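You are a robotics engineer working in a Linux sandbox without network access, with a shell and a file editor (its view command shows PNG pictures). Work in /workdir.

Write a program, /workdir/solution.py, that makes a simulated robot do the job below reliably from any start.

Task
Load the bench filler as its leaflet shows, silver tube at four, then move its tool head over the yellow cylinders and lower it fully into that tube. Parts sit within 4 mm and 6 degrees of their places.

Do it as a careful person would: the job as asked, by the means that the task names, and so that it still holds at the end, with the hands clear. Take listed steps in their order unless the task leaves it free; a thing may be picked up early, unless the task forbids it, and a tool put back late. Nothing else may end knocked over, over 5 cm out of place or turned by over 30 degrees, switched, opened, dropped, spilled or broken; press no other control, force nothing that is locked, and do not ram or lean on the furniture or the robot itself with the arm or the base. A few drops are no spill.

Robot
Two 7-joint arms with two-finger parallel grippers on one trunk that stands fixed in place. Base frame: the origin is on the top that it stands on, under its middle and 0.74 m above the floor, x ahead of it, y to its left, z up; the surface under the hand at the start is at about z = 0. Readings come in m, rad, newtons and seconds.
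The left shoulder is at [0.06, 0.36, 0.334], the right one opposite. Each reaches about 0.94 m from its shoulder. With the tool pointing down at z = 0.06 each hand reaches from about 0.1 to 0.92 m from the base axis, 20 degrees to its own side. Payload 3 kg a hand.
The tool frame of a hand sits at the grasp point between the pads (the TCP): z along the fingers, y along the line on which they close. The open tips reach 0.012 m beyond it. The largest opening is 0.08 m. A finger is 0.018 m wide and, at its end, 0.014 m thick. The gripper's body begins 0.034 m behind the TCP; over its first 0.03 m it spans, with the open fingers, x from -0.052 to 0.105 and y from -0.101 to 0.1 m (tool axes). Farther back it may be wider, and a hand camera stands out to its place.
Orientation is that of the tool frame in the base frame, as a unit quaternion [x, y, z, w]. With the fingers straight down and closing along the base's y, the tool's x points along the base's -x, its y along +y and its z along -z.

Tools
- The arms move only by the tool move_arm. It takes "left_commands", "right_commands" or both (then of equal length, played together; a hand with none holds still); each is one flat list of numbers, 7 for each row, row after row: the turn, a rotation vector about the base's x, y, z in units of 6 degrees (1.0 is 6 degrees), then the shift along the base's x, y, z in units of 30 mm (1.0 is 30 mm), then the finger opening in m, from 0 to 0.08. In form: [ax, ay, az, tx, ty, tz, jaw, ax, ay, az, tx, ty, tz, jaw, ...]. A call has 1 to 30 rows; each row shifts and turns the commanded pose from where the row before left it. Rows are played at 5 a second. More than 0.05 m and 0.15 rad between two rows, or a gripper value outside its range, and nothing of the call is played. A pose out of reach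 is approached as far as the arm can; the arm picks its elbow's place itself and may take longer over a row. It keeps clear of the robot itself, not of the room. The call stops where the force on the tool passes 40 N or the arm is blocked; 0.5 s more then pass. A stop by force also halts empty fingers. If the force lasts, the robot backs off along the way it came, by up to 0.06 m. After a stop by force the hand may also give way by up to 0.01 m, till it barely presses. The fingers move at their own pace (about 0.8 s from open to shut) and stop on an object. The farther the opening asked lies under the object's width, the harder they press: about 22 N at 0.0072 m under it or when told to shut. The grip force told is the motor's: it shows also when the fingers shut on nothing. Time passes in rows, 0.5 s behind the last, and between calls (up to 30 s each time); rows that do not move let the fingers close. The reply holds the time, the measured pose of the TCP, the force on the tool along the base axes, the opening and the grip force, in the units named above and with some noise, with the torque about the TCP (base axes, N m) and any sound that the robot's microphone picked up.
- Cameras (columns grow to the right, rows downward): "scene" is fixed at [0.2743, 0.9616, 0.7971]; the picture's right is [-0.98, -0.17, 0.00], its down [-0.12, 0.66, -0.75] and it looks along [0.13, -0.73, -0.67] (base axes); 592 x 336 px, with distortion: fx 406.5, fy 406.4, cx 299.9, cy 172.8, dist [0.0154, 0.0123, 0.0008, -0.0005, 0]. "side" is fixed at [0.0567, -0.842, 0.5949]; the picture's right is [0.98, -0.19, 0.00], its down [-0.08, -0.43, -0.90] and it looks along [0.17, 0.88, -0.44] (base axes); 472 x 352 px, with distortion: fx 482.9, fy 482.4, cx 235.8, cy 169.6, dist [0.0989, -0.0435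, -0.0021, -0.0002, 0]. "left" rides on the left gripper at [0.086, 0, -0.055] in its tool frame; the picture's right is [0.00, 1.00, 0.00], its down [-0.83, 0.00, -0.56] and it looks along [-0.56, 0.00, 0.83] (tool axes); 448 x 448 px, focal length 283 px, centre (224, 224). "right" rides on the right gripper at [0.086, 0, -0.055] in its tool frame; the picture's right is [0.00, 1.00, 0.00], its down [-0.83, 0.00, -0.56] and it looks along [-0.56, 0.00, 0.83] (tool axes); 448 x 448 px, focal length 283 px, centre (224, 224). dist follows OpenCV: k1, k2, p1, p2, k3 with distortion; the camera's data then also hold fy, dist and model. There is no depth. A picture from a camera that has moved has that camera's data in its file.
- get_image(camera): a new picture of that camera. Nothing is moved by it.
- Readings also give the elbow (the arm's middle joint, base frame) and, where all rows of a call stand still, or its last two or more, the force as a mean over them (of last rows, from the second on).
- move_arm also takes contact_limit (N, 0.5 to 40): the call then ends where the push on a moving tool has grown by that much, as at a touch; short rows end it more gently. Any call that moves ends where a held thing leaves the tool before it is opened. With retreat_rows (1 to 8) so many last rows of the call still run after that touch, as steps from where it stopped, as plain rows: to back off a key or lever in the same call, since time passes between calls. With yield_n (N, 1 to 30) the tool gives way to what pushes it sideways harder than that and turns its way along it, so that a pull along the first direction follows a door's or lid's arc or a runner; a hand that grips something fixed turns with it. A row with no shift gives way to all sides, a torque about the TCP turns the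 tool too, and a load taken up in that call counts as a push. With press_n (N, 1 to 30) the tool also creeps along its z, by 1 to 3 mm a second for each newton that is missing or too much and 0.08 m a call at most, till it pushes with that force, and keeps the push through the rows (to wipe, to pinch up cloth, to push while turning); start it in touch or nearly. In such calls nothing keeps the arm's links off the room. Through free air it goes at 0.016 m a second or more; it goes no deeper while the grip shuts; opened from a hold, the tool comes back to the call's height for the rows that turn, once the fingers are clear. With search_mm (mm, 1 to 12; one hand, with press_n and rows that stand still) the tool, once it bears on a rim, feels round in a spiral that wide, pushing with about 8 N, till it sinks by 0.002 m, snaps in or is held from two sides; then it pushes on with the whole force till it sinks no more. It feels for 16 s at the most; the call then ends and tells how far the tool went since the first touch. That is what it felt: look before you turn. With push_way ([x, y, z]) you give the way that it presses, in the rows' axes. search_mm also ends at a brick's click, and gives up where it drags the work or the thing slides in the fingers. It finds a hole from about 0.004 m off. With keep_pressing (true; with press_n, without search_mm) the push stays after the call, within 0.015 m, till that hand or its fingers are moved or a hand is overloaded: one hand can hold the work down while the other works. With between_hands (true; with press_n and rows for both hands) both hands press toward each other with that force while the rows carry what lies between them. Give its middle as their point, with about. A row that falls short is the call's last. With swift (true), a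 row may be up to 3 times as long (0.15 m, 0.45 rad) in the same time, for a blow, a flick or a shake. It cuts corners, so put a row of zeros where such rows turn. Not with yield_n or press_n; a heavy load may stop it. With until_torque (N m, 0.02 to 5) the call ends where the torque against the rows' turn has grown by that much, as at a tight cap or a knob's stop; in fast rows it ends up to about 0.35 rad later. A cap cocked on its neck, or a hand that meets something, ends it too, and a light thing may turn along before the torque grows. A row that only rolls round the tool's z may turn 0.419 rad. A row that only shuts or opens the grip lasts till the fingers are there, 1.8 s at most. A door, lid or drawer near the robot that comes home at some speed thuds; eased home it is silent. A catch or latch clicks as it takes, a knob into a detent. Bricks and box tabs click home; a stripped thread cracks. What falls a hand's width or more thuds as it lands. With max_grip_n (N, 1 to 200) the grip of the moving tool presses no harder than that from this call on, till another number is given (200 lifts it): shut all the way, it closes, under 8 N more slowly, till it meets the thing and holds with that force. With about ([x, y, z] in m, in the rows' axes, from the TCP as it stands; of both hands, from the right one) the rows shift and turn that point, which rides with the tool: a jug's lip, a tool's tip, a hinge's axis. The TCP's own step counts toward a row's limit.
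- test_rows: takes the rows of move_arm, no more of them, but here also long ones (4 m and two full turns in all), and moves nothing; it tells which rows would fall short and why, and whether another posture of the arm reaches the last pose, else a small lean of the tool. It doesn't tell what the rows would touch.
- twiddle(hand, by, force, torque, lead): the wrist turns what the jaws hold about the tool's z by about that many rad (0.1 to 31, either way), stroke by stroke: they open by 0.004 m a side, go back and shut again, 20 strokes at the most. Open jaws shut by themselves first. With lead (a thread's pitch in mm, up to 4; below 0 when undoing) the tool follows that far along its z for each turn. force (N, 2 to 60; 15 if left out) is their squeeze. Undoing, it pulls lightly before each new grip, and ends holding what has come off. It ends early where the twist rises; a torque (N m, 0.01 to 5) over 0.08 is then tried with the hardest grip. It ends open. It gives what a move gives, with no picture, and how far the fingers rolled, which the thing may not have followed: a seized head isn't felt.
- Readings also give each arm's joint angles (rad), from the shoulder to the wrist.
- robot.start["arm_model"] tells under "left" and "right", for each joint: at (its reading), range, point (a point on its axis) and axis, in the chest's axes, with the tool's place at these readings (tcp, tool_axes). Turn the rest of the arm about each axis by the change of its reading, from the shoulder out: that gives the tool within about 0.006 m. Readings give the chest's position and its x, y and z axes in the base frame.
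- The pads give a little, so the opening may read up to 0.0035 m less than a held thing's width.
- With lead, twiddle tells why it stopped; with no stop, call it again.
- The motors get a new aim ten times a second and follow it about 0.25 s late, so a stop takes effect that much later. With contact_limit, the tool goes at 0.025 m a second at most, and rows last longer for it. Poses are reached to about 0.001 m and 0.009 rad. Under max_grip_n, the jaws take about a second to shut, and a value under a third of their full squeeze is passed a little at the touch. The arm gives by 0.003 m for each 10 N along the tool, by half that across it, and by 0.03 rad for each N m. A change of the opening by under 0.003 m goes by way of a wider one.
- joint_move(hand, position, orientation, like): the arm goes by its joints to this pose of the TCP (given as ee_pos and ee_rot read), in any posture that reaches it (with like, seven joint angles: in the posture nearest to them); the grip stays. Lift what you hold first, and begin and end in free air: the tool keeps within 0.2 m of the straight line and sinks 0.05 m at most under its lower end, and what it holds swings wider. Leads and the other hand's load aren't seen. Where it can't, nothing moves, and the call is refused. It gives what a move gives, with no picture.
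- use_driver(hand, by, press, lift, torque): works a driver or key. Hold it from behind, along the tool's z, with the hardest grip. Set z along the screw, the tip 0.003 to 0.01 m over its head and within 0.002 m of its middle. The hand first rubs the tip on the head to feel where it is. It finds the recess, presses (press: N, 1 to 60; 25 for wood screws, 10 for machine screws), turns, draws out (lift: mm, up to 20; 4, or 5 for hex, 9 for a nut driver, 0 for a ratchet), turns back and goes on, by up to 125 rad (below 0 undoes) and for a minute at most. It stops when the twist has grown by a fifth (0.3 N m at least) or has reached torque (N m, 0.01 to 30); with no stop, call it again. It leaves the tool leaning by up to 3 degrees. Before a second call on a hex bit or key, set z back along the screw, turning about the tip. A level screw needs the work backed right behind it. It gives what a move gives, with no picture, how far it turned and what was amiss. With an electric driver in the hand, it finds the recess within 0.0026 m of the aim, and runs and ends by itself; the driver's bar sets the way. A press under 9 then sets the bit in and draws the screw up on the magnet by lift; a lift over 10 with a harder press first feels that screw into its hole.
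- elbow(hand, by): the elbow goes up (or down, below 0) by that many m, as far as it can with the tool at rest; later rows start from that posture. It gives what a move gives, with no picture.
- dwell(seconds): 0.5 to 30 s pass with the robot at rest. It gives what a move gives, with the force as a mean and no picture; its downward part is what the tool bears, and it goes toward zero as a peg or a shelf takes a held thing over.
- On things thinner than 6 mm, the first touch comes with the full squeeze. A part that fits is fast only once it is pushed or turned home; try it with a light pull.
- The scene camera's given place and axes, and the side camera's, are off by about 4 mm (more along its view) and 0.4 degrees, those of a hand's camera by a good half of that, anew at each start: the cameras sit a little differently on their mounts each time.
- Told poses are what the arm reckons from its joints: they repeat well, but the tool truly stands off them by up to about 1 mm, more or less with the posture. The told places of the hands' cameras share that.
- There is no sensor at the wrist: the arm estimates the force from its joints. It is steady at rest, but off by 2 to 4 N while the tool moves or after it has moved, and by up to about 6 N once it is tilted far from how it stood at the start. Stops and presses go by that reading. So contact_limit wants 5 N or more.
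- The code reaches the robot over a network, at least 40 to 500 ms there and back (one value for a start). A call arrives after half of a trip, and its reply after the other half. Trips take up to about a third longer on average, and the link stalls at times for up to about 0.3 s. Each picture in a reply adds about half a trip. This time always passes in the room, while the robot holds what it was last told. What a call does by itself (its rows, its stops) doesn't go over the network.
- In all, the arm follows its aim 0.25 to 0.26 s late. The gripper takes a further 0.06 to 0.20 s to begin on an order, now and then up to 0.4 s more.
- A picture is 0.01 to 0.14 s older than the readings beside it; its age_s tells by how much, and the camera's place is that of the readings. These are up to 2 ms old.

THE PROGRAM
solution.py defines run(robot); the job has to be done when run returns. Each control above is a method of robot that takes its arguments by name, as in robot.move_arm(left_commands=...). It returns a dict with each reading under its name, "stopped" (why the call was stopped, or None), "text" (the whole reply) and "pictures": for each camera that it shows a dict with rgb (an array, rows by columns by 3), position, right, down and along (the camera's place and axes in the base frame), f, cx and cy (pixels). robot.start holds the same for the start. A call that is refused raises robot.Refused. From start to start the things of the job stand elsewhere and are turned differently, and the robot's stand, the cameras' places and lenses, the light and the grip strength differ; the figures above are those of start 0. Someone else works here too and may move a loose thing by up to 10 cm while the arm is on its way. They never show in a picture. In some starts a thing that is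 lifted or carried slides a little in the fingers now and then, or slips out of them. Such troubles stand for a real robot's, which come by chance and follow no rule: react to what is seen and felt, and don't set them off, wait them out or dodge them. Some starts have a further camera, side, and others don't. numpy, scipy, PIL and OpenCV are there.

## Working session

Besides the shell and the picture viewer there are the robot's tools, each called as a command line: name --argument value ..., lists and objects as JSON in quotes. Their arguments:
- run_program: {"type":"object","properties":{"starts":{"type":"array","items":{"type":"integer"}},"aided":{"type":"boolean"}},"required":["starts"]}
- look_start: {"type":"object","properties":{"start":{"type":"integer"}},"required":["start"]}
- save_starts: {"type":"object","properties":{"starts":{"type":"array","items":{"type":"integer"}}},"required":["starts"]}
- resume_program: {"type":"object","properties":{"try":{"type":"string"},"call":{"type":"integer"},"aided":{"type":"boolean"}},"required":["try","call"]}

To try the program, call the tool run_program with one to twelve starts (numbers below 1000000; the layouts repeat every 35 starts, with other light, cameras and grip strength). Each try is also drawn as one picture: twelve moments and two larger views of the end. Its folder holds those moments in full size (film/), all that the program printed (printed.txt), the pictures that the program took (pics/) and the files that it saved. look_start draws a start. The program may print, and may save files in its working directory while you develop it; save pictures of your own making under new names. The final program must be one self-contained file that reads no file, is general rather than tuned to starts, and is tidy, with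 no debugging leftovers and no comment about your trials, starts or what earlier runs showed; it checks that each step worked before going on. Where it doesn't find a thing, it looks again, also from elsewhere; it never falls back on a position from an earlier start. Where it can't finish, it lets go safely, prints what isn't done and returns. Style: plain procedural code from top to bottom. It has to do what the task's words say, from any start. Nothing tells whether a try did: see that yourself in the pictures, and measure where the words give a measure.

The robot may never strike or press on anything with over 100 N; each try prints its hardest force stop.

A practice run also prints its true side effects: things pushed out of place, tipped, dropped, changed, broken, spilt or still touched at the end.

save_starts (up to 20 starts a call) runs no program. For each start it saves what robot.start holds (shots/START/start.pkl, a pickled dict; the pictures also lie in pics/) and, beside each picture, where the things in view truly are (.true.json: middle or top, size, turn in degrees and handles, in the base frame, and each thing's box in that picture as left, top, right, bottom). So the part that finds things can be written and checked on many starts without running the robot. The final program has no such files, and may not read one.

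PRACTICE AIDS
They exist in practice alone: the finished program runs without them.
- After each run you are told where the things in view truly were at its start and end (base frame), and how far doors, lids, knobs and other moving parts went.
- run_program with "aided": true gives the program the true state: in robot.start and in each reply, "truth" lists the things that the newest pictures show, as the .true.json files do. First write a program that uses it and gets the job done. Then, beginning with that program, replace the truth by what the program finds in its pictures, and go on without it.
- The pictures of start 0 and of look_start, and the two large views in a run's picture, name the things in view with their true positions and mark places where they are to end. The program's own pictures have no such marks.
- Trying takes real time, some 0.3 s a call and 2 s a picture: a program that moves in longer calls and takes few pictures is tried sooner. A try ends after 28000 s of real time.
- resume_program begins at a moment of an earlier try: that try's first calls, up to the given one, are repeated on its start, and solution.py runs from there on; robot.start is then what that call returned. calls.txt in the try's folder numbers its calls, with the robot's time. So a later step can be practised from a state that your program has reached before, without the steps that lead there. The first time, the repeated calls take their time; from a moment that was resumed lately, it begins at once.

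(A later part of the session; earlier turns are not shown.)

```bash
cd /workdir; cat src/a_head.py src/g_main.py
```

```text
"""Load the bench filler as its leaflet shows, then lower its head into the silver tube.

The leaflet's order: five yellow holders into the nests, a tube into each holder (the silver
one at four), the carriage to four, the head down. Lengths are in m, angles in rad unless
they are named degrees, and a pose is a 4 x 4 matrix in the base frame.
"""
import functools
import heapq
import itertools

import cv2
import numpy as np
from scipy import ndimage
from scipy.linalg import block_diag
from scipy.optimize import least_squares
from scipy.spatial.transform import Rotation

# The filler, in a frame on the table under nest 3: x toward the rail, y toward nest 1.
PITCH = 0.076
NEST_Y = {n: (3 - n) * PITCH for n in range(1, 6)}
PLATE_TOP, NEST_FLOOR, NEST_RIM = 0.006, 0.016, 0.022
LABEL_X, LABEL_Z = -0.044, 0.0163
LABELS = np.array([(LABEL_X, y, LABEL_Z) for y in NEST_Y.values()])
CARRIAGE_HOME, CARRIAGE_ASIDE = 0.255, 0.038
KNOB_X, KNOB_Z, KNOB_TOP, KNOB_RADIUS = 0.054, 0.308, 0.321, 0.014
HANDLE_X, HANDLE_Z, HANDLE_TOP, HEAD_STROKE = -0.039, 0.21, 0.2195, 0.04
RACK_X, RACK_Y, RACK_PITCH, RACK_FLOOR, RACK_TOP = -0.005, 0.375, 0.058, 0.005, 0.036
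SILVER_NEST = 4
LEAFLET_X, LEAFLET_Y = 0.15, -0.15
CARD_WIDTH, CARD_LENGTH, CARD_LEAN = 0.42, 0.3, 0.51

# The parts, in a frame at the middle of the foot with z up the axis.
HOLDER_HEIGHT, HOLDER_RADIUS, BORE_RADIUS, BORE_FLOOR = 0.07, 0.0225, 0.014, 0.012
FLANGE_HALF, FLANGE_HEIGHT = 0.028, 0.0095
TUBE_HEIGHT, TUBE_RADIUS, NECK_RADIUS = 0.115, 0.013, 0.0109

# The robot faces a wall. Its left arm is the mirror image of the right one.
WALL_X = 0.705
HANDS = ("left", "right")
OTHER = {"left": "right", "right": "left"}
PARKED = np.array([-0.7, -0.35, 0.0, 1.9, 0.0, 1.59, 0.0])
UPPER_ARM = np.array([0.0825, 0.0, 0.316])
FOREARM = np.array([-0.0825, 0.0, 0.384])
WRIST = np.array([-0.088, 0.0, 0.207])
MIRROR = {"left": np.array([1.0, -1.0, 1.0]), "right": np.ones(3)}
DOWN = np.diag([-1.0, 1.0, -1.0])
UP = np.array([0.0, 0.0, 1.0])
OPEN = 0.08
CAMERA = np.array([[0, -0.827, -0.5622, 0.086], [1, 0, 0, 0], [0, -0.5622, 0.827, -0.055],
                   [0, 0, 0, 1]])


# ---------------------------------------------------------------- geometry

def turn(axis, angle):
    """Rotation matrices about the axis 0, 1 or 2, for one angle or an array of them."""
    angle = np.asarray(angle, float)
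    i, j = (axis + 1) % 3, (axis + 2) % 3
    rot = np.zeros(angle.shape + (3, 3))
    rot[..., axis, axis] = 1
    rot[..., i, i] = rot[..., j, j] = np.cos(angle)
    rot[..., j, i] = np.sin(angle)
    rot[..., i, j] = -rot[..., j, i]
    return rot


def frame(origin=(0, 0, 0), rot=np.eye(3)):
    pose = np.eye(4)
    pose[:3, :3], pose[:3, 3] = rot, origin
    return pose


def inverse(pose):
    return frame(-pose[:3, :3].T @ pose[:3, 3], pose[:3, :3].T)


def shifted(pose, by):
    return frame(pose[:3, 3] + by, pose[:3, :3])


def nudged(pose, step):
    """The pose after a shift and a turn, six numbers in its own axes."""
    return pose @ frame(step[:3], Rotation.from_rotvec(step[3:]).as_matrix())


def apply(pose, points):
    return np.asarray(points, float) @ pose[:3, :3].T + pose[:3, 3]


def difference(a, b):
    """The shift and the rotation vector, in base axes, that lead from pose a to pose b."""
    return b[:3, 3] - a[:3, 3], Rotation.from_matrix(b[:3, :3] @ a[:3, :3].T).as_rotvec()


def length(v):
    return np.sqrt(np.sum(np.square(v), axis=-1))


def unit(v):
    return v / np.maximum(length(v), 1e-12)[..., None]


def pointing(yaw_degrees, lean_degrees=0.0):
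    """Tool axes: fingers down, the hand leaning to its camera's side, then turned about z."""
    return turn(2, np.radians(yaw_degrees)) @ turn(1, -np.radians(lean_degrees)) @ DOWN


def tilt(pose):
    return np.arccos(np.clip(pose[2, 2], -1, 1))


def upright(pose, height):
    """The pose stood straight at a height, with its place and heading kept."""
    return frame((*pose[:2, 3], height), turn(2, np.arctan2(pose[1, 0], pose[0, 0])))


# ---------------------------------------------------------------- looking round

# Views that together show the table round the filler from several sides: x and y in the
# filler's frame, the reach, and the hand's yaw and lean in degrees.
LOOKOUTS = ((-0.3, -0.3, 0.38, 90, -25), (0, -0.3, 0.38, 90, 0), (0, 0, 0.42, 0, -10),
            (-0.15, -0.1, 0.5, 180, 0), (0, 0.1, 0.5, 135, -25), (0.1, 0.25, 0.38, 135, 0),
            (0.1, 0.25, 0.38, -135, 0), (0, 0.25, 0.5, -90, 0), (-0.15, 0.4, 0.38, -90, 0),
            (-0.3, 0.25, 0.5, -45, 0), (0, 0.36, 0.42, 0, -25))
PATCH = block(both(0.06), both(0.06), [0.03])


def look(job, points, reach, yaws, leans, hands=HANDS):
    """A picture of points from the easiest of the given sides that shows them, or None."""
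    points = np.atleast_2d(points)
    sight = apply(CAMERA, reach * unit(np.array([0, -0.1, 1])))
    poses = [frame(points.mean(axis=0), pointing(yaw, lean)) @ frame(-sight)
             for yaw in yaws for lean in leans]
    unseen = np.array([hidden((pose @ CAMERA)[:3, 3], points, finger_solids(pose, OPEN)
                              + scenery({**job, "parts": []}, FLOORS)).mean() for pose in poses])
    for _ in range(3):
        options = []
        for hand in hands:
            index, q, cost = stances(job, hand, poses, obstacles(job, hand) + [layer(0.125)], OPEN)
            cost += 6 * unseen[index] + 0.3 * length(q - joints(job, hand)) + (hand != job["busy"])
            options += [(price, hand, posture) for price, posture in zip(cost, q)]
        if not options:
            break
        _, hand, q = min(options, key=lambda option: option[0])
        if bring(job, hand, q, job["jaw"][hand]):
            set_jaw(job, hand, OPEN)
            log("look", hand, points.mean(axis=0), reach)  #DBG
            return shoot(job, hand)
    log("NO VIEW", points.mean(axis=0), reach, yaws, leans)  #DBG
    return None


def facing(job, yaws):
    """Yaws that are given from the filler's front, as yaws in the base frame."""
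    return np.degrees(np.arctan2(job["filler"][1, 0], job["filler"][0, 0])) + np.array(yaws)


def find_filler(job):
    """Finds the filler, then fixes its pose and the cameras' mounts from views all round it."""
    for x, y in itertools.product((0.33, 0.45), (0.25, 0.1, 0.4, -0.05, -0.25)):
        view = look(job, (x, y, 0), 0.55, (0, -20, 20), [-25])
        job["filler"] = view and spot_filler(view)
        if job["filler"] is not None:
            break
    else:
        return False
    job["filler"] = upright(job["filler"], 0.0)
    sightings = []
    for hand, side in (("left", -1), ("right", 1)):
        for reach, yaws, leans in ((0.25, [0], (-10, -20)), (0.42, (60, 45), [-25]),
                                   (0.26, (90, 80), (-25, -20)), (0.27, (180, 165, 150), (-30, -25))):
            view = look(job, apply(job["filler"], LABELS), reach, facing(job, side * np.array(yaws)),
                        leans, [hand])
            note(tag="cal")  #DBG
            seen = view and spot_filler(view)
            if seen is not None and length(np.concatenate(difference(seen, job["filler"]))) < 0.05:
                sightings.append((view, seen))
    if len(sightings) < 3:
        return False
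    job["mount"], job["filler"] = fit_mounts(sightings)
    find_leaflet(job)
    return True


def find_leaflet(job):
    """Measures where the leaflet stands; while that is unknown, the arms give it a wide berth."""
    for yaws in ((180, 160, -160), (90, -90)):
        view = look(job, apply(job["filler"], (LEAFLET_X - 0.04, LEAFLET_Y, 0)), 0.52, facing(job, yaws), [-25])
        note(tag="leaflet")  #DBG
        job["leaflet"] = view and spot_leaflet(job, view)
        if job["leaflet"] is not None:
            break


def look_at_nests(job, kind):
    row = [middle_of(kind, seat(job["filler"], kind, nest)) for nest in NEST_Y]
    return look(job, row, 0.32, facing(job, (0, -10, 10)), (0, -10))


def holder_views(job):
    """Pictures of the places where missing holders may be, the likeliest first."""
    if job["last seen"] is not None:
        yield look(job, job["last seen"] * [1, 1, 0] + PATCH, 0.33, facing(job, range(-90, 91, 30)), (0, -10))
        yield look_at_nests(job, "holder")
    for yaws, leans in (((0, -30, 30, -60, 60), [-25]), ((-90, 90, -120, 120, 180), (-25, -10))):
        for x, y in ((-0.08, -0.25), (-0.12, -0.02), (0, -0.45), (-0.05, 0.25), (0.15, 0.25),
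                     (0.08, 0), (-0.25, -0.3), (-0.3, -0.05), (-0.15, 0.4)):
            yield look(job, apply(job["filler"], PATCH + (x, y, 0)), 0.42, facing(job, yaws), leans)


def seek_holders(job):
    """Looks round until all holders are known or no view is left."""
    for view in filter(None, holder_views(job)):
        note(tag="seek holder")  #DBG
        review(job, view, loose(job, "holder"))
        find_holders(job, view)
        if len(parts_of(job, "holder")) >= len(NEST_Y):
            break


def tube_views(job):
    """Sets of pictures from the lookouts: from the few that best show the last known place, then all.

    The first round's pictures are kept, since a tube that is lost later stands out against them.
    """
    def remoteness(view):
        patch = (job["filler"][:3, 3] if job["last seen"] is None else job["last seen"] * [1, 1, 0]) + PATCH
        shown = visible(view, patch, in_front(job, [view], patch))
        return -np.sum(shown / length(patch - view["pose"][:3, 3]))

    if not job["lookouts"]:
        for x, y, reach, yaw, lean in LOOKOUTS:
            view = look(job, apply(job["filler"], (x, y, 0.03)), reach, facing(job, [yaw]), [lean])
            note(tag="ref")  #DBG
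            job["lookouts"] += filter(None, [view])
        yield [compared(view, view) for view in job["lookouts"]]
    views, lookouts = [], sorted(job["lookouts"], key=remoteness)
    for some in (lookouts[:5], lookouts[5:]):
        for before in sorted(some, key=lambda view: (view["hand"] != job["busy"], view["joints"][6])):
            if bring(job, before["hand"], before["joints"], OPEN):
                views.append(compared(shoot(job, before["hand"]), before))
                note(tag="new"); log("look")  #DBG
        yield views


def seek_tubes(job):
    """Finds anew all tubes that aren't known to stand in the rack or in a holder."""
    settled = [part for part in job["parts"] if part["kind"] == "holder" or part["state"] == "seated"]
    for views in filter(None, tube_views(job)):
        job["parts"] = list(settled)
        keep(job, views)  #DBG
        if find_tubes(job, views):
            break


# ---------------------------------------------------------------- loading

BARE_SPOTS = ((-0.13, -0.2), (-0.02, -0.3), (-0.13, -0.08), (-0.13, -0.32), (-0.02, -0.4),
              (0.22, 0.34))


def is_holding(job, hand, kind):
    return job["jaw"][hand] == 0 and abs(opening(job, hand) - WIDTH[kind]) < 0.0035


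def withdraw(job, hand, kind, pose):
    rise(job, hand, pose[2, 3] + LEAST_RISE[kind], pose[2, 3] + RISE[kind])


def take(job, plan):
    """Looks at a part from close by and grips it; returns whether it is in the hand."""
    hand, part = plan["hand"], plan["part"]
    kind, expected = part["kind"], part["pose"]
    if not bring(job, hand, plan["hover"], PICK_JAW[kind]):
        return False
    straight(job, hand, shifted(plan["pose"], UP * LEAST_RISE[kind]), 0.025, contact_limit=8)
    view = shoot(job, hand)
    note(tag="hover " + kind)  #DBG
    review(job, view, loose(job, kind) if kind == "holder" else [part])
    if kind == "holder":
        find_holders(job, view)
    if part_at(job, kind, expected) is not part or seated_at(job, part):
        return False
    found = aligned(kind, part["pose"], expected)
    pose = found @ inverse(expected) @ plan["pose"]
    shift, swing = difference(plan["pose"], pose)
    log("  adjust", (1000 * shift).round(1), np.degrees(swing).round(1))  #DBG
    if (length(shift) > 0.012 or length(swing) > 0.15
            or not is_free(job, hand, pose, PICK_JAW[kind], [part["name"]])):
        return False
    if straight(job, hand, pose, 0.025, contact_limit=8):
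        straight(job, hand, pose, 0.01, contact_limit=8)
    if length(difference(tool(job, hand), pose)[0]) < 0.004:
        set_jaw(job, hand, 0)
    if not is_holding(job, hand, kind):
        log("NOT GRIPPED", opening(job, hand), difference(tool(job, hand), pose)[0])  #DBG
        job["trouble"].append((hand, joints(job, hand)))
        forget(job, part)
        return False
    part.update(grip=inverse(tool(job, hand)) @ found, views=[])
    return True


def measure(job, hand, part, target):
    """Sees how the held part sits in the hand; returns the target as the same picture shows it."""
    kind, view = part["kind"], shoot(job, hand)
    note(tag="held " + kind)  #DBG
    if not is_holding(job, hand, kind):
        return target
    tcp = tool(job, hand)
    pose = fit_held(job, view, kind, tcp @ part["grip"], tcp)
    part["grip"] = inverse(tcp) @ pose
    held = part_solids({"kind": kind, "pose": pose})
    shape, pose, without = "tray", job["filler"], ["tray", "strip"]
    if kind == "tube":
        shape, pose = "sunk holder", target @ frame(-UP * BORE_FLOOR)
        without = [holder["name"] for holder in parts_of(job, "holder")
                   if holder is part_at(job, "holder", pose)]
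    if not without or floor_at(job, target[:3, 3]) < NEST_RIM:
        return target
    seen, share = fit([view], shape, pose, [5e-4, 5e-4, 5e-5, 1e-5, 1e-5, 0.001],
                      scenery(job, without) + held, (5, 3, 3), inverse(pose) @ target)
    log("  target share %.2f" % share, (1000 * (seen @ inverse(pose) @ target - target)[:3, 3]).round(1), (seen @ inverse(pose) @ target)[:3, 3])  #DBG
    return seen @ inverse(pose) @ target if share > 0.7 else target


def line_up(job, hand, part, target):
    """Brings the held part square over the target; returns the tool pose that seats it, or None."""
    kind, seen = part["kind"], None
    for _ in range(8):
        if not is_holding(job, hand, kind):
            break
        now, grip = tool(job, hand), part["grip"]
        goal = aligned(kind, target if seen is None else seen, now @ grip) @ inverse(grip)
        entry = shifted(goal, UP * ENTRY[kind])
        shift, swing = difference(now, entry)
        if length(shift[:2]) < 0.04 and length(swing) < 0.4 and is_free(job, hand, goal, PUT_JAW[kind]):
            if seen is not None:
                if shift[2] < -0.01:
                    straight(job, hand, shifted(entry, -UP * shift[2]), 0.05)
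                if is_holding(job, hand, kind):
                    straight(job, hand, entry, 0.07)
                if length(shift) < 0.003 and length(swing) < 0.03 and is_holding(job, hand, kind):
                    return goal
        else:
            options = plan_put(job, hand, part, target)
            if not options:
                break
            log("put plan cost %.2f" % options[0][0], options[0][3].round(2))  #DBG
            if seen is not None:
                withdraw(job, hand, kind, goal)
            if not travel(job, hand, options[0][3], part_balls(kind, part["grip"])):
                continue
        seen = measure(job, hand, part, target)
    return None


def put(job, hand, part, target):
    """Lowers the held part on to the target; returns whether it went all the way down."""
    kind = part["kind"]
    for attempt in range(4):
        goal = line_up(job, hand, part, target)
        if goal is None:
            break
        goal = shifted(goal, UP * 0.005 * (tilt(target) > 1))
        log("  before", (1000 * difference(goal, tool(job, hand))[0]).round(1), np.degrees(difference(goal, tool(job, hand))[1]).round(2))  #DBG
        straight(job, hand, shifted(goal, -UP * 0.002), 0.02, contact_limit=6)
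        if attempt and is_holding(job, hand, kind) and (tool(job, hand) - goal)[2, 3] > HOME[kind]:
            play(job, hand, still(2), press_n=8, search_mm=4, push_way=[0, 0, -1])
            job["aim"][hand] = tool(job, hand)
        log("  down", (1000 * difference(goal, tool(job, hand))[0]).round(1), force(job, hand))  #DBG
        if not is_holding(job, hand, kind):
            break
        off = (tool(job, hand) - goal)[:3, 3]
        if off[2] < HOME[kind] and length(off[:2]) < 0.01:
            return True
        rise(job, hand, goal[2, 3] + ENTRY[kind])
    return False


def has_room(job, part, target):
    others = [solid for other in loose(job, part["kind"]) if other is not part
              for solid in part_solids(other)]
    body = part_balls(part["kind"], target)
    return all(np.all(distance(solid, body[:, :3] + UP * up) > body[:, 3])
               for solid in others for up in (0, 0.05))


def spare_places(job, part):
    """Free places where a part can be set down, to be gripped anew."""
    spots = sorted([job["filler"] @ frame((x, y, 0)) for x, y in BARE_SPOTS],
                   key=lambda spot: length((spot - part["pose"])[:3, 3]))
    places = [spot @ frame(rot=turn(2, heading))
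              for spot in spots for heading in ((0, 0.8) if part["kind"] == "holder" else [0])]
    places += [spot @ frame(rot=turn(2, heading)) @ LYING[part["kind"]]
               for spot in spots[:3] for heading in np.radians(range(0, 360, 60))]
    return [place for place in places if has_room(job, part, place)]


def carry(job, plan):
    """Takes a part to its target, or else to a spare place, and looks at what came of it."""
    hand, part, kind = plan["hand"], plan["part"], plan["part"]["kind"]
    log("CARRY", kind, part["name"], hand, "cost %.2f" % plan["cost"], plan["pose"][:3, 3], plan["pose"][:3, 2].round(2), "to", plan["target"][:3, 3], plan["hover"].round(2))  #DBG
    if not take(job, plan):
        set_jaw(job, hand, PICK_JAW[kind])
        withdraw(job, hand, kind, plan["pose"])
        return
    forget(job, part)
    withdraw(job, hand, kind, plan["pose"])
    for q in plan_bypass(job, hand, part, plan["target"]):
        if not is_holding(job, hand, kind) or not swing_to(job, hand, q):
            break
    for target in [plan["target"]] + spare_places(job, part):
        if put(job, hand, part, target):
            part["pose"] = target
            part["state"] = "lying" if tilt(target) > 1 else "standing"
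            job["parts"].append(part)
            job["last seen"], job["disproved"] = None, []
            break
        if not is_holding(job, hand, kind):
            log("LOST", kind, tool(job, hand)[:3, 3], opening(job, hand))  #DBG
            job["last seen"] = tool(job, hand)[:3, 3]
            break
    else:
        straight(job, hand, shifted(tool(job, hand), -UP * tool(job, hand)[2, 3]), 0.02, contact_limit=6)
    set_jaw(job, hand, PUT_JAW[kind])
    withdraw(job, hand, kind, target @ frame(UP * GRIP_HEIGHT[kind]))
    view = shoot(job, hand)
    note(tag="left " + kind)  #DBG
    review(job, view, [part] * is_known(job, part))
    if len(parts_of(job, "holder")) < len(NEST_Y):
        find_holders(job, view)


def push(job, plan):
    """Pushes a part a short way with the shut fingers; it then has to be found anew."""
    hand, pose, part = plan["hand"], plan["pose"], plan["part"]
    log("PUSH", part["kind"], hand, "cost %.2f" % plan["cost"], pose[:3, 3], pose[:3, 2].round(2), plan["way"], plan["hover"].round(2))  #DBG
    expected = middle_of(part["kind"], part["pose"])
    if not bring(job, hand, plan["hover"], 0):
        return
    review(job, shoot(job, hand), [part])
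    note(tag="push")  #DBG
    if not is_known(job, part) or length(middle_of(part["kind"], part["pose"]) - expected) > 0.008:
        return
    for goal in (pose, shifted(pose, plan["way"])):
        straight(job, hand, goal, 0.02, contact_limit=8)
        if length(difference(tool(job, hand), goal)[0]) > 0.005:
            job["trouble"].append((hand, joints(job, hand)))
            break
    straight(job, hand, shifted(pose, UP * (tool(job, hand) - pose)[2, 3]), 0.05)
    rise(job, hand, pose[2, 3] + 0.06)
    part["pose"] = shifted(part["pose"], plan["way"])
    forget(job, part)


def plan_regrip(job, part):
    """The easiest way to set a part down where it can be gripped for its nest, or None."""
    kind, plans = part["kind"], []
    nests = sorted(set(unfilled(job, kind)) & set(nests_for(part)))
    if nests and plan_pick(job, part, part["pose"]):
        for place in spare_places(job, part):
            plan = plan_pick(job, part, place)
            then = plan and plan_pick({**job, "carriage": CARRIAGE_HOME}, {**part, "pose": place},
                                      seat(job["filler"], kind, nests[-1]))
            if then:
                plans.append({**plan, "cost": (plan["cost"] + then["cost"]) / 2})
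            if plans and cheapest(plans)["cost"] < 2 + len(plans) / 2:
                break
    return cheapest(plans)


def plan_seating(job, parts):
    """The easiest way to take one of the parts to a nest, the farthest free one if it can be."""
    kind, plans = parts[0]["kind"], []
    for nest, part in itertools.product(unfilled(job, kind)[::1 if kind == "holder" else -1], parts):
        target = seat(job["filler"], kind, nest)
        if nest in nests_for(part) and has_room(job, part, target):
            plans += filter(None, [plan_pick(job, part, target)])
        if plans and cheapest(plans)["cost"] < 2 + len(plans):
            break
    return cheapest(plans)


def plan_slide(job, place, cost, planner, subject):
    """A slide of the carriage to a place, if its way is free and the planner then has a plan."""
    if abs(job["carriage"] - place) < 0.01:
        return None
    swept = [filler_solids({**job, "carriage": y})[name] for y in np.linspace(job["carriage"], place, 12)
             for name in ("slide", "column", "nozzle")]
    for body in (part_balls(part["kind"], part["pose"]) for part in job["parts"]):
        if any(np.any(distance(solid, body[:, :3]) < body[:, 3]) for solid in swept):
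            return None
    plan = planner({**job, "carriage": place}, subject)
    return plan and {"carriage": place, "cost": plan["cost"] + cost}


def moves(job, kind):
    """Plans in the order of their urgency: first for parts astray or in the way on the filler."""
    def urgency(part):
        return part["state"] == "seated", -floor_at(job, middle_of(kind, part["pose"]))

    near = (job["filler"] if kind == "holder" else rack_slots(job)[0])[:3, 3]
    parts = sorted(loose(job, kind), key=lambda part: (urgency(part), length(part["pose"][:3, 3] - near)))
    for _, group in itertools.groupby(parts, urgency):
        group = list(group)
        yield plan_slide(job, CARRIAGE_HOME, 0.5, plan_seating, group)
        yield plan_seating(job, group)
        for part in group:
            yield plan_regrip(job, part)
            yield plan_slide(job, CARRIAGE_ASIDE, 0.5, plan_regrip, part)
            yield cheapest([plan_push(job, part), plan_slide(job, CARRIAGE_ASIDE, 3, plan_push, part)])


def next_move(job, kind):
    """The first easy plan, else the least hard one, else None."""
    hard = []
    for plan in filter(None, moves(job, kind)):
        if plan["cost"] < HARD:
            return plan
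        hard.append(plan)
    if not hard:
        job["dead ends"] += [middle_of(kind, part["pose"]) for part in loose(job, kind)]
    return cheapest(hard or [plan_push(job, part) for part in loose(job, kind)])


def load(job, kind, seek):
    """Fills all nests with parts of a kind; returns whether a last look shows them seated."""
    stuck, known = 0, len(NEST_Y)
    for _ in range(45):
        if not unfilled(job, kind):
            view = look_at_nests(job, kind)
            note(tag="row " + kind)  #DBG
            if view:
                review(job, view, parts_of(job, kind))
            if not unfilled(job, kind):
                return True
        if stuck or len(parts_of(job, kind)) < known:
            seek(job)
            known, job["last seen"] = len(parts_of(job, kind)), None
        plan = next_move(job, kind)
        if plan and "carriage" in plan:
            slide_carriage(job, plan["carriage"])
        elif plan and "way" in plan:
            push(job, plan)
        elif plan:
            carry(job, plan)
        stuck = 0 if plan else stuck + 1
        if stuck == 2:
            job["disproved"] = []
        if stuck > 2:
            break
    return False


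def load_holders(job):
    return load(job, "holder", seek_holders)


def load_tubes(job):
    return load(job, "tube", seek_tubes)


# ---------------------------------------------------------------- working the head

def look_at_head(job):
    """Updates the carriage's place and the head's depth; returns whether the head was seen."""
    for y, reach, yaws in ((job["carriage"], 0.24, (0, -10, 10)), (job["carriage"], 0.3, (-25, 25)),
                           (0.15, 0.33, (0, -20, 20)), (-0.05, 0.33, (0, -20, 20))):
        view = look(job, apply(job["filler"], (HANDLE_X, y, HANDLE_TOP + 0.002 - job["lowered"])),
                    reach, facing(job, yaws), (15, 25))
        note(tag="head")  #DBG
        if view and spot_head(job, view):
            return True
    return False


def slide_carriage(job, place=NEST_Y[SILVER_NEST]):
    """Slides the carriage by its knob to a place on the rail; returns whether it is seen there."""
    for _ in range(4):
        if not look_at_head(job):
            break
        way = job["filler"][:3, 1] * (place - job["carriage"])
        if length(way) < 0.0025:
            return True
        if job["lowered"] > 0.015:
            break
        poses = [job["filler"] @ frame((KNOB_X, job["carriage"], KNOB_Z), pointing(yaw))
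                 for yaw in (0, 180)]
        options = [(cost, hand, pose, hover) for arm in HANDS
                   for cost, hand, pose, hover in plan_hovers(job, arm, poses, 0.06, 0.05, 0.05, ["knob"])
                   if follow(job, hand, hover, [shifted(pose, way * s / 8) for s in range(9)])
                   is not None]
        if not options:
            break
        _, hand, pose, hover = min(options, key=lambda option: option[0])
        if bring(job, hand, hover, 0.06) and not straight(job, hand, pose, 0.025, contact_limit=10):
            set_jaw(job, hand, 0)
            log("knob", opening(job, hand), force(job, hand))  #DBG
            if abs(opening(job, hand) - 2 * KNOB_RADIUS) < 0.006:
                straight(job, hand, shifted(pose, way), 0.08)
                job["carriage"] += (tool(job, hand) - pose)[:3, 3] @ job["filler"][:3, 1]
                log("slid", job["carriage"], force(job, hand))  #DBG
            set_jaw(job, hand, 0.06)
        rise(job, hand, pose[2, 3] + 0.06)
    return False


def lower_head(job):
    """Presses the head down by its handle; returns whether it is felt and seen at its stop."""
    for _ in range(3):
        top = (HANDLE_X - 0.015, job["carriage"], HANDLE_TOP - job["lowered"])
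        poses = [job["filler"] @ frame(top, pointing(yaw, lean)) @ frame((0, 0, -0.014))
                 for yaw in SPINS for lean in (-35, -25, -15, 0, 15, 25, 35)]
        options = [option for hand in HANDS
                   for option in plan_hovers(job, hand, poses, 0, 0.03, 0.03, ["handle"])]
        if not options:
            break
        _, hand, pose, hover = min(options, key=lambda option: option[0])
        if not bring(job, hand, hover, 0):
            continue
        bottom = shifted(pose, -UP * (HEAD_STROKE - job["lowered"]))
        felt = (straight(job, hand, shifted(bottom, UP * 0.005), 0.02, contact_limit=15)
                or straight(job, hand, shifted(bottom, -UP * 0.012), 0.003, contact_limit=12))
        log("pressed", (1000 * difference(bottom, tool(job, hand))[0]).round(1), force(job, hand))  #DBG
        job["lowered"] = min(HEAD_STROKE, HEAD_STROKE + (bottom - tool(job, hand))[2, 3])
        rise(job, hand, pose[2, 3] + 0.03)
        if look_at_head(job) and felt and job["lowered"] > HEAD_STROKE - 0.003:
            return True
    return False


# ---------------------------------------------------------------- the job

STEPS = (("finding the filler", find_filler),
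         ("setting the yellow holders into the nests", load_holders),
         ("setting the tubes into the holders", load_tubes),
         ("sliding the head to four", slide_carriage),
         ("lowering the head into the silver tube", lower_head))


def run(robot):
    start = robot.start
    job = {"robot": robot, "now": start, "random": np.random.default_rng(0),
           "shoulder": {hand: np.add(start["arm_model"][hand]["point"][0], start["chest position"])
                        for hand in HANDS},
           "range": np.array(start["arm_model"]["left"]["range"]),
           "jaw": dict.fromkeys(HANDS, OPEN), "mount": dict.fromkeys(HANDS, np.eye(4)),
           "trouble": [], "busy": "left",
           "filler": None, "leaflet": None, "carriage": CARRIAGE_HOME, "lowered": 0.0,
           "parts": [], "names": itertools.count(), "last seen": None, "disproved": [],
           "dead ends": [], "lookouts": []}
    job["aim"] = {hand: tool(job, hand) for hand in HANDS}
    for hand in HANDS:
        rise(job, hand, KNOB_TOP + 0.08)
    for done, (_, step) in enumerate(STEPS):
        log("STEP", _)  #DBG
        if not step(job):
            print("Not done:", "; ".join(name for name, _ in STEPS[done:]))
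            break
    else:
        print("Done: the filler is loaded and its head is down in the silver tube.")
    for hand in HANDS:
        park(job, hand)
        set_jaw(job, hand, OPEN)
```

```bash
cd /workdir; grep -n "CARRY" runs/030_start48/log.txt | cut -c1-200; cat runs/030_start48/printed.txt | head
```

```text
45:[39 54 p10] CARRY holder 3 right cost 1.36 [0.217  0.0013 0.058 ] [ 0.33 -0.38 -0.87] to [0.3595 0.2967 0.0159] [ 1.4   0.16 -0.1   2.53 -0.57  0.85 -0.52]
60:[60 81 p14] CARRY holder 2 right cost 1.39 [ 0.3243 -0.1316  0.058 ] [-0.18 -0.29 -0.94] to [0.3596 0.2207 0.0159] [ 1.05  0.05 -0.3   2.66 -0.11  0.77 -0.18]
77:[82 111 p18] CARRY holder 4 right cost 1.16 [ 0.4281 -0.168   0.058 ] [ 0.24 -0.25 -0.94] to [0.3598 0.1447 0.016 ] [ 1.96  0.41 -1.27  2.72  0.15  0.28 -1.76]
87:[94 128 p20] CARRY holder 5 right cost 1.29 [ 0.3332 -0.1642  0.058 ] [-0.25 -0.24 -0.94] to [0.3598 0.1447 0.016 ] [ 1.02  0.03 -0.38  2.69 -0.05  0.77 -0.08]
103:[116 158 p24] CARRY holder 0 right cost 2.37 [ 0.1789 -0.1716  0.058 ] [-0.31 -0.4  -0.87] to [0.3599 0.0687 0.016 ] [ 0.9  -0.15  0.09  2.92  0.07  0.9   0.02]
119:[137 188 p28] CARRY holder 1 left cost 1.43 [ 0.3317 -0.2778  0.058 ] [ 0.  0. -1.] to [ 0.3601 -0.0073  0.0161] [ 0.91  0.74  0.3   1.61 -0.27  0.83  1.46]
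230:[239 352 p55] CARRY tube 22 left cost 2.98 [0.2386 0.5194 0.1067] [ 0.33 -0.09 -0.94] to [ 0.3601 -0.0073  0.0281] [ 0.35 -0.7  -1.08  2.83  2.48 -0.55 -0.39]
243:[244 362 p55] CARRY tube 20 left cost 2.28 [0.3543 0.5196 0.1067] [ 0. -0. -1.] to [ 0.3601 -0.0073  0.0281] [ 0.44 -0.72 -1.08  2.85 -0.84  0.89 -0.68]
248:[250 373 p56] CARRY tube 20 left cost 2.32 [0.3552 0.5194 0.1067] [-0. -0. -1.] to [ 0.3601 -0.0073  0.0281] [ 0.44 -0.71 -1.08  2.84 -0.84  0.89 -0.68]
252:[255 379 p57] CARRY tube 20 left cost 2.31 [0.3552 0.5196 0.1067] [-0. -0. -1.] to [ 0.3601 -0.0073  0.0281] [ 0.44 -0.71 -1.08  2.84 -0.84  0.89 -0.68]
256:[260 386 p58] CARRY tube 20 left cost 2.32 [0.3552 0.5194 0.1067] [-0. -0. -1.] to [ 0.3601 -0.0073  0.0281] [ 0.44 -0.71 -1.08  2.84 -0.84  0.89 -0.68]
260:[265 392 p59] CARRY tube 20 left cost 2.34 [0.3554 0.5192 0.1067] [-0. -0. -1.] to [ 0.3601 -0.0073  0.0281] [ 0.44 -0.71 -1.08  2.84 -0.84  0.89 -0.68]
264:[270 398 p60] CARRY tube 20 left cost 2.33 [0.3553 0.5194 0.1067] [-0. -0. -1.] to [ 0.3601 -0.0073  0.0281] [ 0.44 -0.71 -1.08  2.84 -0.84  0.89 -0.68]
268:[275 404 p61] CARRY tube 20 left cost 2.33 [0.3553 0.5193 0.1067] [-0. -0. -1.] to [ 0.3601 -0.0073  0.0281] [ 0.44 -0.71 -1.08  2.84 -0.84  0.89 -0.68]
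272:[280 410 p62] CARRY tube 20 left cost 2.32 [0.3553 0.5194 0.1067] [-0. -0. -1.] to [ 0.3601 -0.0073  0.0281] [ 0.44 -0.71 -1.08  2.84 -0.84  0.89 -0.68]
276:[285 416 p63] CARRY tube 20 left cost 2.32 [0.3553 0.5194 0.1067] [-0. -0. -1.] to [ 0.3601 -0.0073  0.0281] [ 0.44 -0.71 -1.08  2.84 -0.84  0.89 -0.68]
280:[290 422 p64] CARRY tube 20 left cost 2.33 [0.3554 0.5193 0.1067] [-0. -0. -1.] to [ 0.3601 -0.0073  0.0281] [ 0.44 -0.71 -1.08  2.84 -0.84  0.89 -0.68]
284:[295 428 p65] CARRY tube 20 left cost 2.32 [0.3553 0.5195 0.1067] [-0. -0. -1.] to [ 0.3601 -0.0073  0.0281] [ 0.44 -0.71 -1.08  2.84 -0.84  0.89 -0.68]
288:[300 434 p66] CARRY tube 20 left cost 2.30 [0.3549 0.5196 0.1067] [-0. -0. -1.] to [ 0.3601 -0.0073  0.0281] [ 0.44 -0.72 -1.08  2.84 -0.84  0.89 -0.68]
292:[305 440 p67] CARRY tube 20 left cost 2.32 [0.3553 0.5195 0.1067] [-0. -0. -1.] to [ 0.3601 -0.0073  0.0281] [ 0.44 -0.71 -1.08  2.84 -0.84  0.89 -0.68]
296:[310 446 p68] CARRY tube 20 left cost 2.31 [0.3553 0.5197 0.1067] [-0. -0. -1.] to [ 0.3601 -0.0073  0.0281] [ 0.44 -0.71 -1.08  2.84 -0.84  0.89 -0.68]
300:[315 452 p69] CARRY tube 20 left cost 2.30 [0.355  0.5196 0.1067] [-0. -0. -1.] to [ 0.3601 -0.0073  0.0281] [ 0.44 -0.71 -1.08  2.84 -0.84  0.89 -0.68]
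304:[320 458 p70] CARRY tube 20 left cost 2.32 [0.3552 0.5194 0.1067] [-0. -0. -1.] to [ 0.3601 -0.0073  0.0281] [ 0.44 -0.71 -1.08  2.84 -0.84  0.89 -0.68]
308:[325 464 p71] CARRY tube 20 left cost 2.31 [0.3551 0.5196 0.1067] [-0. -0. -1.] to [ 0.3601 -0.0073  0.0281] [ 0.44 -0.71 -1.08  2.84 -0.84  0.89 -0.68]
312:[330 470 p72] CARRY tube 20 left cost 2.33 [0.3553 0.5192 0.1067] [-0. -0. -1.] to [ 0.3601 -0.0073  0.0281] [ 0.44 -0.71 -1.08  2.84 -0.84  0.89 -0.68]
316:[335 476 p73] CARRY tube 20 left cost 2.32 [0.3553 0.5195 0.1067] [-0. -0. -1.] to [ 0.3601 -0.0073  0.0281] [ 0.44 -0.71 -1.08  2.84 -0.84  0.89 -0.68]
320:[340 482 p74] CARRY tube 20 left cost 2.32 [0.3552 0.5194 0.1067] [-0. -0. -1.] to [ 0.3601 -0.0073  0.0281] [ 0.44 -0.71 -1.08  2.84 -0.84  0.89 -0.68]
324:[345 488 p75] CARRY tube 20 left cost 2.32 [0.3552 0.5194 0.1067] [-0. -0. -1.] to [ 0.3601 -0.0073  0.0281] [ 0.44 -0.71 -1.08  2.84 -0.84  0.89 -0.68]
328:[350 494 p76] CARRY tube 20 left cost 2.32 [0.3552 0.5194 0.1067] [-0. -0. -1.] to [ 0.3601 -0.0073  0.0281] [ 0.44 -0.71 -1.08  2.84 -0.84  0.89 -0.68]
332:[355 499 p77] CARRY tube 20 left cost 2.32 [0.3552 0.5194 0.1067] [-0. -0. -1.] to [ 0.3601 -0.0073  0.0281] [ 0.44 -0.71 -1.08  2.84 -0.84  0.89 -0.68]
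336:[360 505 p78] CARRY tube 20 left cost 2.32 [0.3553 0.5194 0.1067] [-0. -0. -1.] to [ 0.3601 -0.0073  0.0281] [ 0.44 -0.71 -1.08  2.84 -0.84  0.89 -0.68]
340:[365 511 p79] CARRY tube 20 left cost 2.33 [0.3553 0.5192 0.1067] [-0. -0. -1.] to [ 0.3601 -0.0073  0.0281] [ 0.44 -0.71 -1.08  2.84 -0.84  0.89 -0.68]
344:[370 517 p80] CARRY tube 20 left cost 2.32 [0.3553 0.5195 0.1067] [-0. -0. -1.] to [ 0.3601 -0.0073  0.0281] [ 0.44 -0.71 -1.08  2.84 -0.84  0.89 -0.68]
348:[375 523 p81] CARRY tube 20 left cost 2.32 [0.3552 0.5194 0.1067] [-0. -0. -1.] to [ 0.3601 -0.0073  0.0281] [ 0.44 -0.71 -1.08  2.84 -0.84  0.89 -0.68]
352:[380 528 p82] CARRY tube 20 left cost 2.34 [0.3555 0.5194 0.1067] [-0. -0. -1.] to [ 0.3601 -0.0073  0.0281] [ 0.44 -0.71 -1.08  2.84 -0.84  0.89 -0.68]
356:[385 534 p83] CARRY tube 20 left cost 2.32 [0.3553 0.5195 0.1067] [-0. -0. -1.] to [ 0.3601 -0.0073  0.0281] [ 0.44 -0.71 -1.08  2.84 -0.84  0.89 -0.68]
360:[390 540 p84] CARRY tube 20 left cost 2.31 [0.355  0.5195 0.1067] [-0. -0. -1.] to [ 0.3601 -0.0073  0.0281] [ 0.44 -0.71 -1.08  2.84 -0.84  0.89 -0.68]
364:[395 546 p85] CARRY tube 20 left cost 2.32 [0.3551 0.5193 0.1067] [-0. -0. -1.] to [ 0.3601 -0.0073  0.0281] [ 0.44 -0.71 -1.08  2.84 -0.84  0.89 -0.68]
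368:[400 552 p86] CARRY tube 20 left cost 2.32 [0.3552 0.5194 0.1067] [-0. -0. -1.] to [ 0.3601 -0.0073  0.0281] [ 0.44 -0.71 -1.08  2.84 -0.84  0.89 -0.68]
372:[405 558 p87] CARRY tube 20 left cost 2.32 [0.3551 0.5193 0.1067] [-0. -0. -1.] to [ 0.3601 -0.0073  0.0281] [ 0.44 -0.71 -1.08  2.84 -0.84  0.89 -0.68]
376:[410 563 p88] CARRY tube 20 left cost 2.32 [0.3551 0.5193 0.1067] [-0. -0. -1.] to [ 0.3601 -0.0073  0.0281] [ 0.44 -0.71 -1.08  2.84 -0.84  0.89 -0.68]
380:[415 569 p89] CARRY tube 20 left cost 2.31 [0.3551 0.5194 0.1067] [-0. -0. -1.] to [ 0.3601 -0.0073  0.0281] [ 0.44 -0.71 -1.08  2.84 -0.84  0.89 -0.68]
384:[420 575 p90] CARRY tube 20 left cost 2.32 [0.3552 0.5194 0.1067] [-0. -0. -1.] to [ 0.3601 -0.0073  0.0281] [ 0.44 -0.71 -1.08  2.84 -0.84  0.89 -0.68]
388:[425 581 p91] CARRY tube 20 left cost 2.33 [0.3553 0.5194 0.1067] [-0. -0. -1.] to [ 0.3601 -0.0073  0.0281] [ 0.44 -0.71 -1.08  2.84 -0.84  0.89 -0.68]
392:[430 586 p92] CARRY tube 20 left cost 2.34 [0.3555 0.5192 0.1067] [-0. -0. -1.] to [ 0.3601 -0.0073  0.0281] [ 0.44 -0.71 -1.08  2.84 -0.84  0.89 -0.68]
396:[435 592 p93] CARRY tube 20 left cost 2.34 [0.3553 0.519  0.1067] [-0. -0. -1.] to [ 0.3601 -0.0073  0.0281] [ 0.44 -0.71 -1.08  2.84 -0.84  0.89 -0.68]
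400:[440 598 p94] CARRY tube 20 left cost 2.32 [0.3553 0.5194 0.1067] [-0. -0. -1.] to [ 0.3601 -0.0073  0.0281] [ 0.44 -0.71 -1.08  2.84 -0.84  0.89 -0.68]
404:[445 604 p95] CARRY tube 20 left cost 2.32 [0.3553 0.5194 0.1067] [-0. -0. -1.] to [ 0.3601 -0.0073  0.0281] [ 0.44 -0.71 -1.08  2.84 -0.84  0.89 -0.68]
408:[450 610 p96] CARRY tube 20 left cost 2.32 [0.3552 0.5193 0.1067] [-0. -0. -1.] to [ 0.3601 -0.0073  0.0281] [ 0.44 -0.71 -1.08  2.84 -0.84  0.89 -0.68]
412:[455 616 p97] CARRY tube 20 left cost 2.32 [0.3552 0.5193 0.1067] [-0. -0. -1.] to [ 0.3601 -0.0073  0.0281] [ 0.44 -0.71 -1.08  2.84 -0.84  0.89 -0.68]
416:[460 621 p98] CARRY tube 20 left cost 2.33 [0.3554 0.5193 0.1067] [-0. -0. -1.] to [ 0.3601 -0.0073  0.0281] [ 0.44 -0.71 -1.08  2.84 -0.84  0.89 -0.68]
Not done: setting the tubes into the holders; sliding the head to four; lowering the head into the silver tube
```

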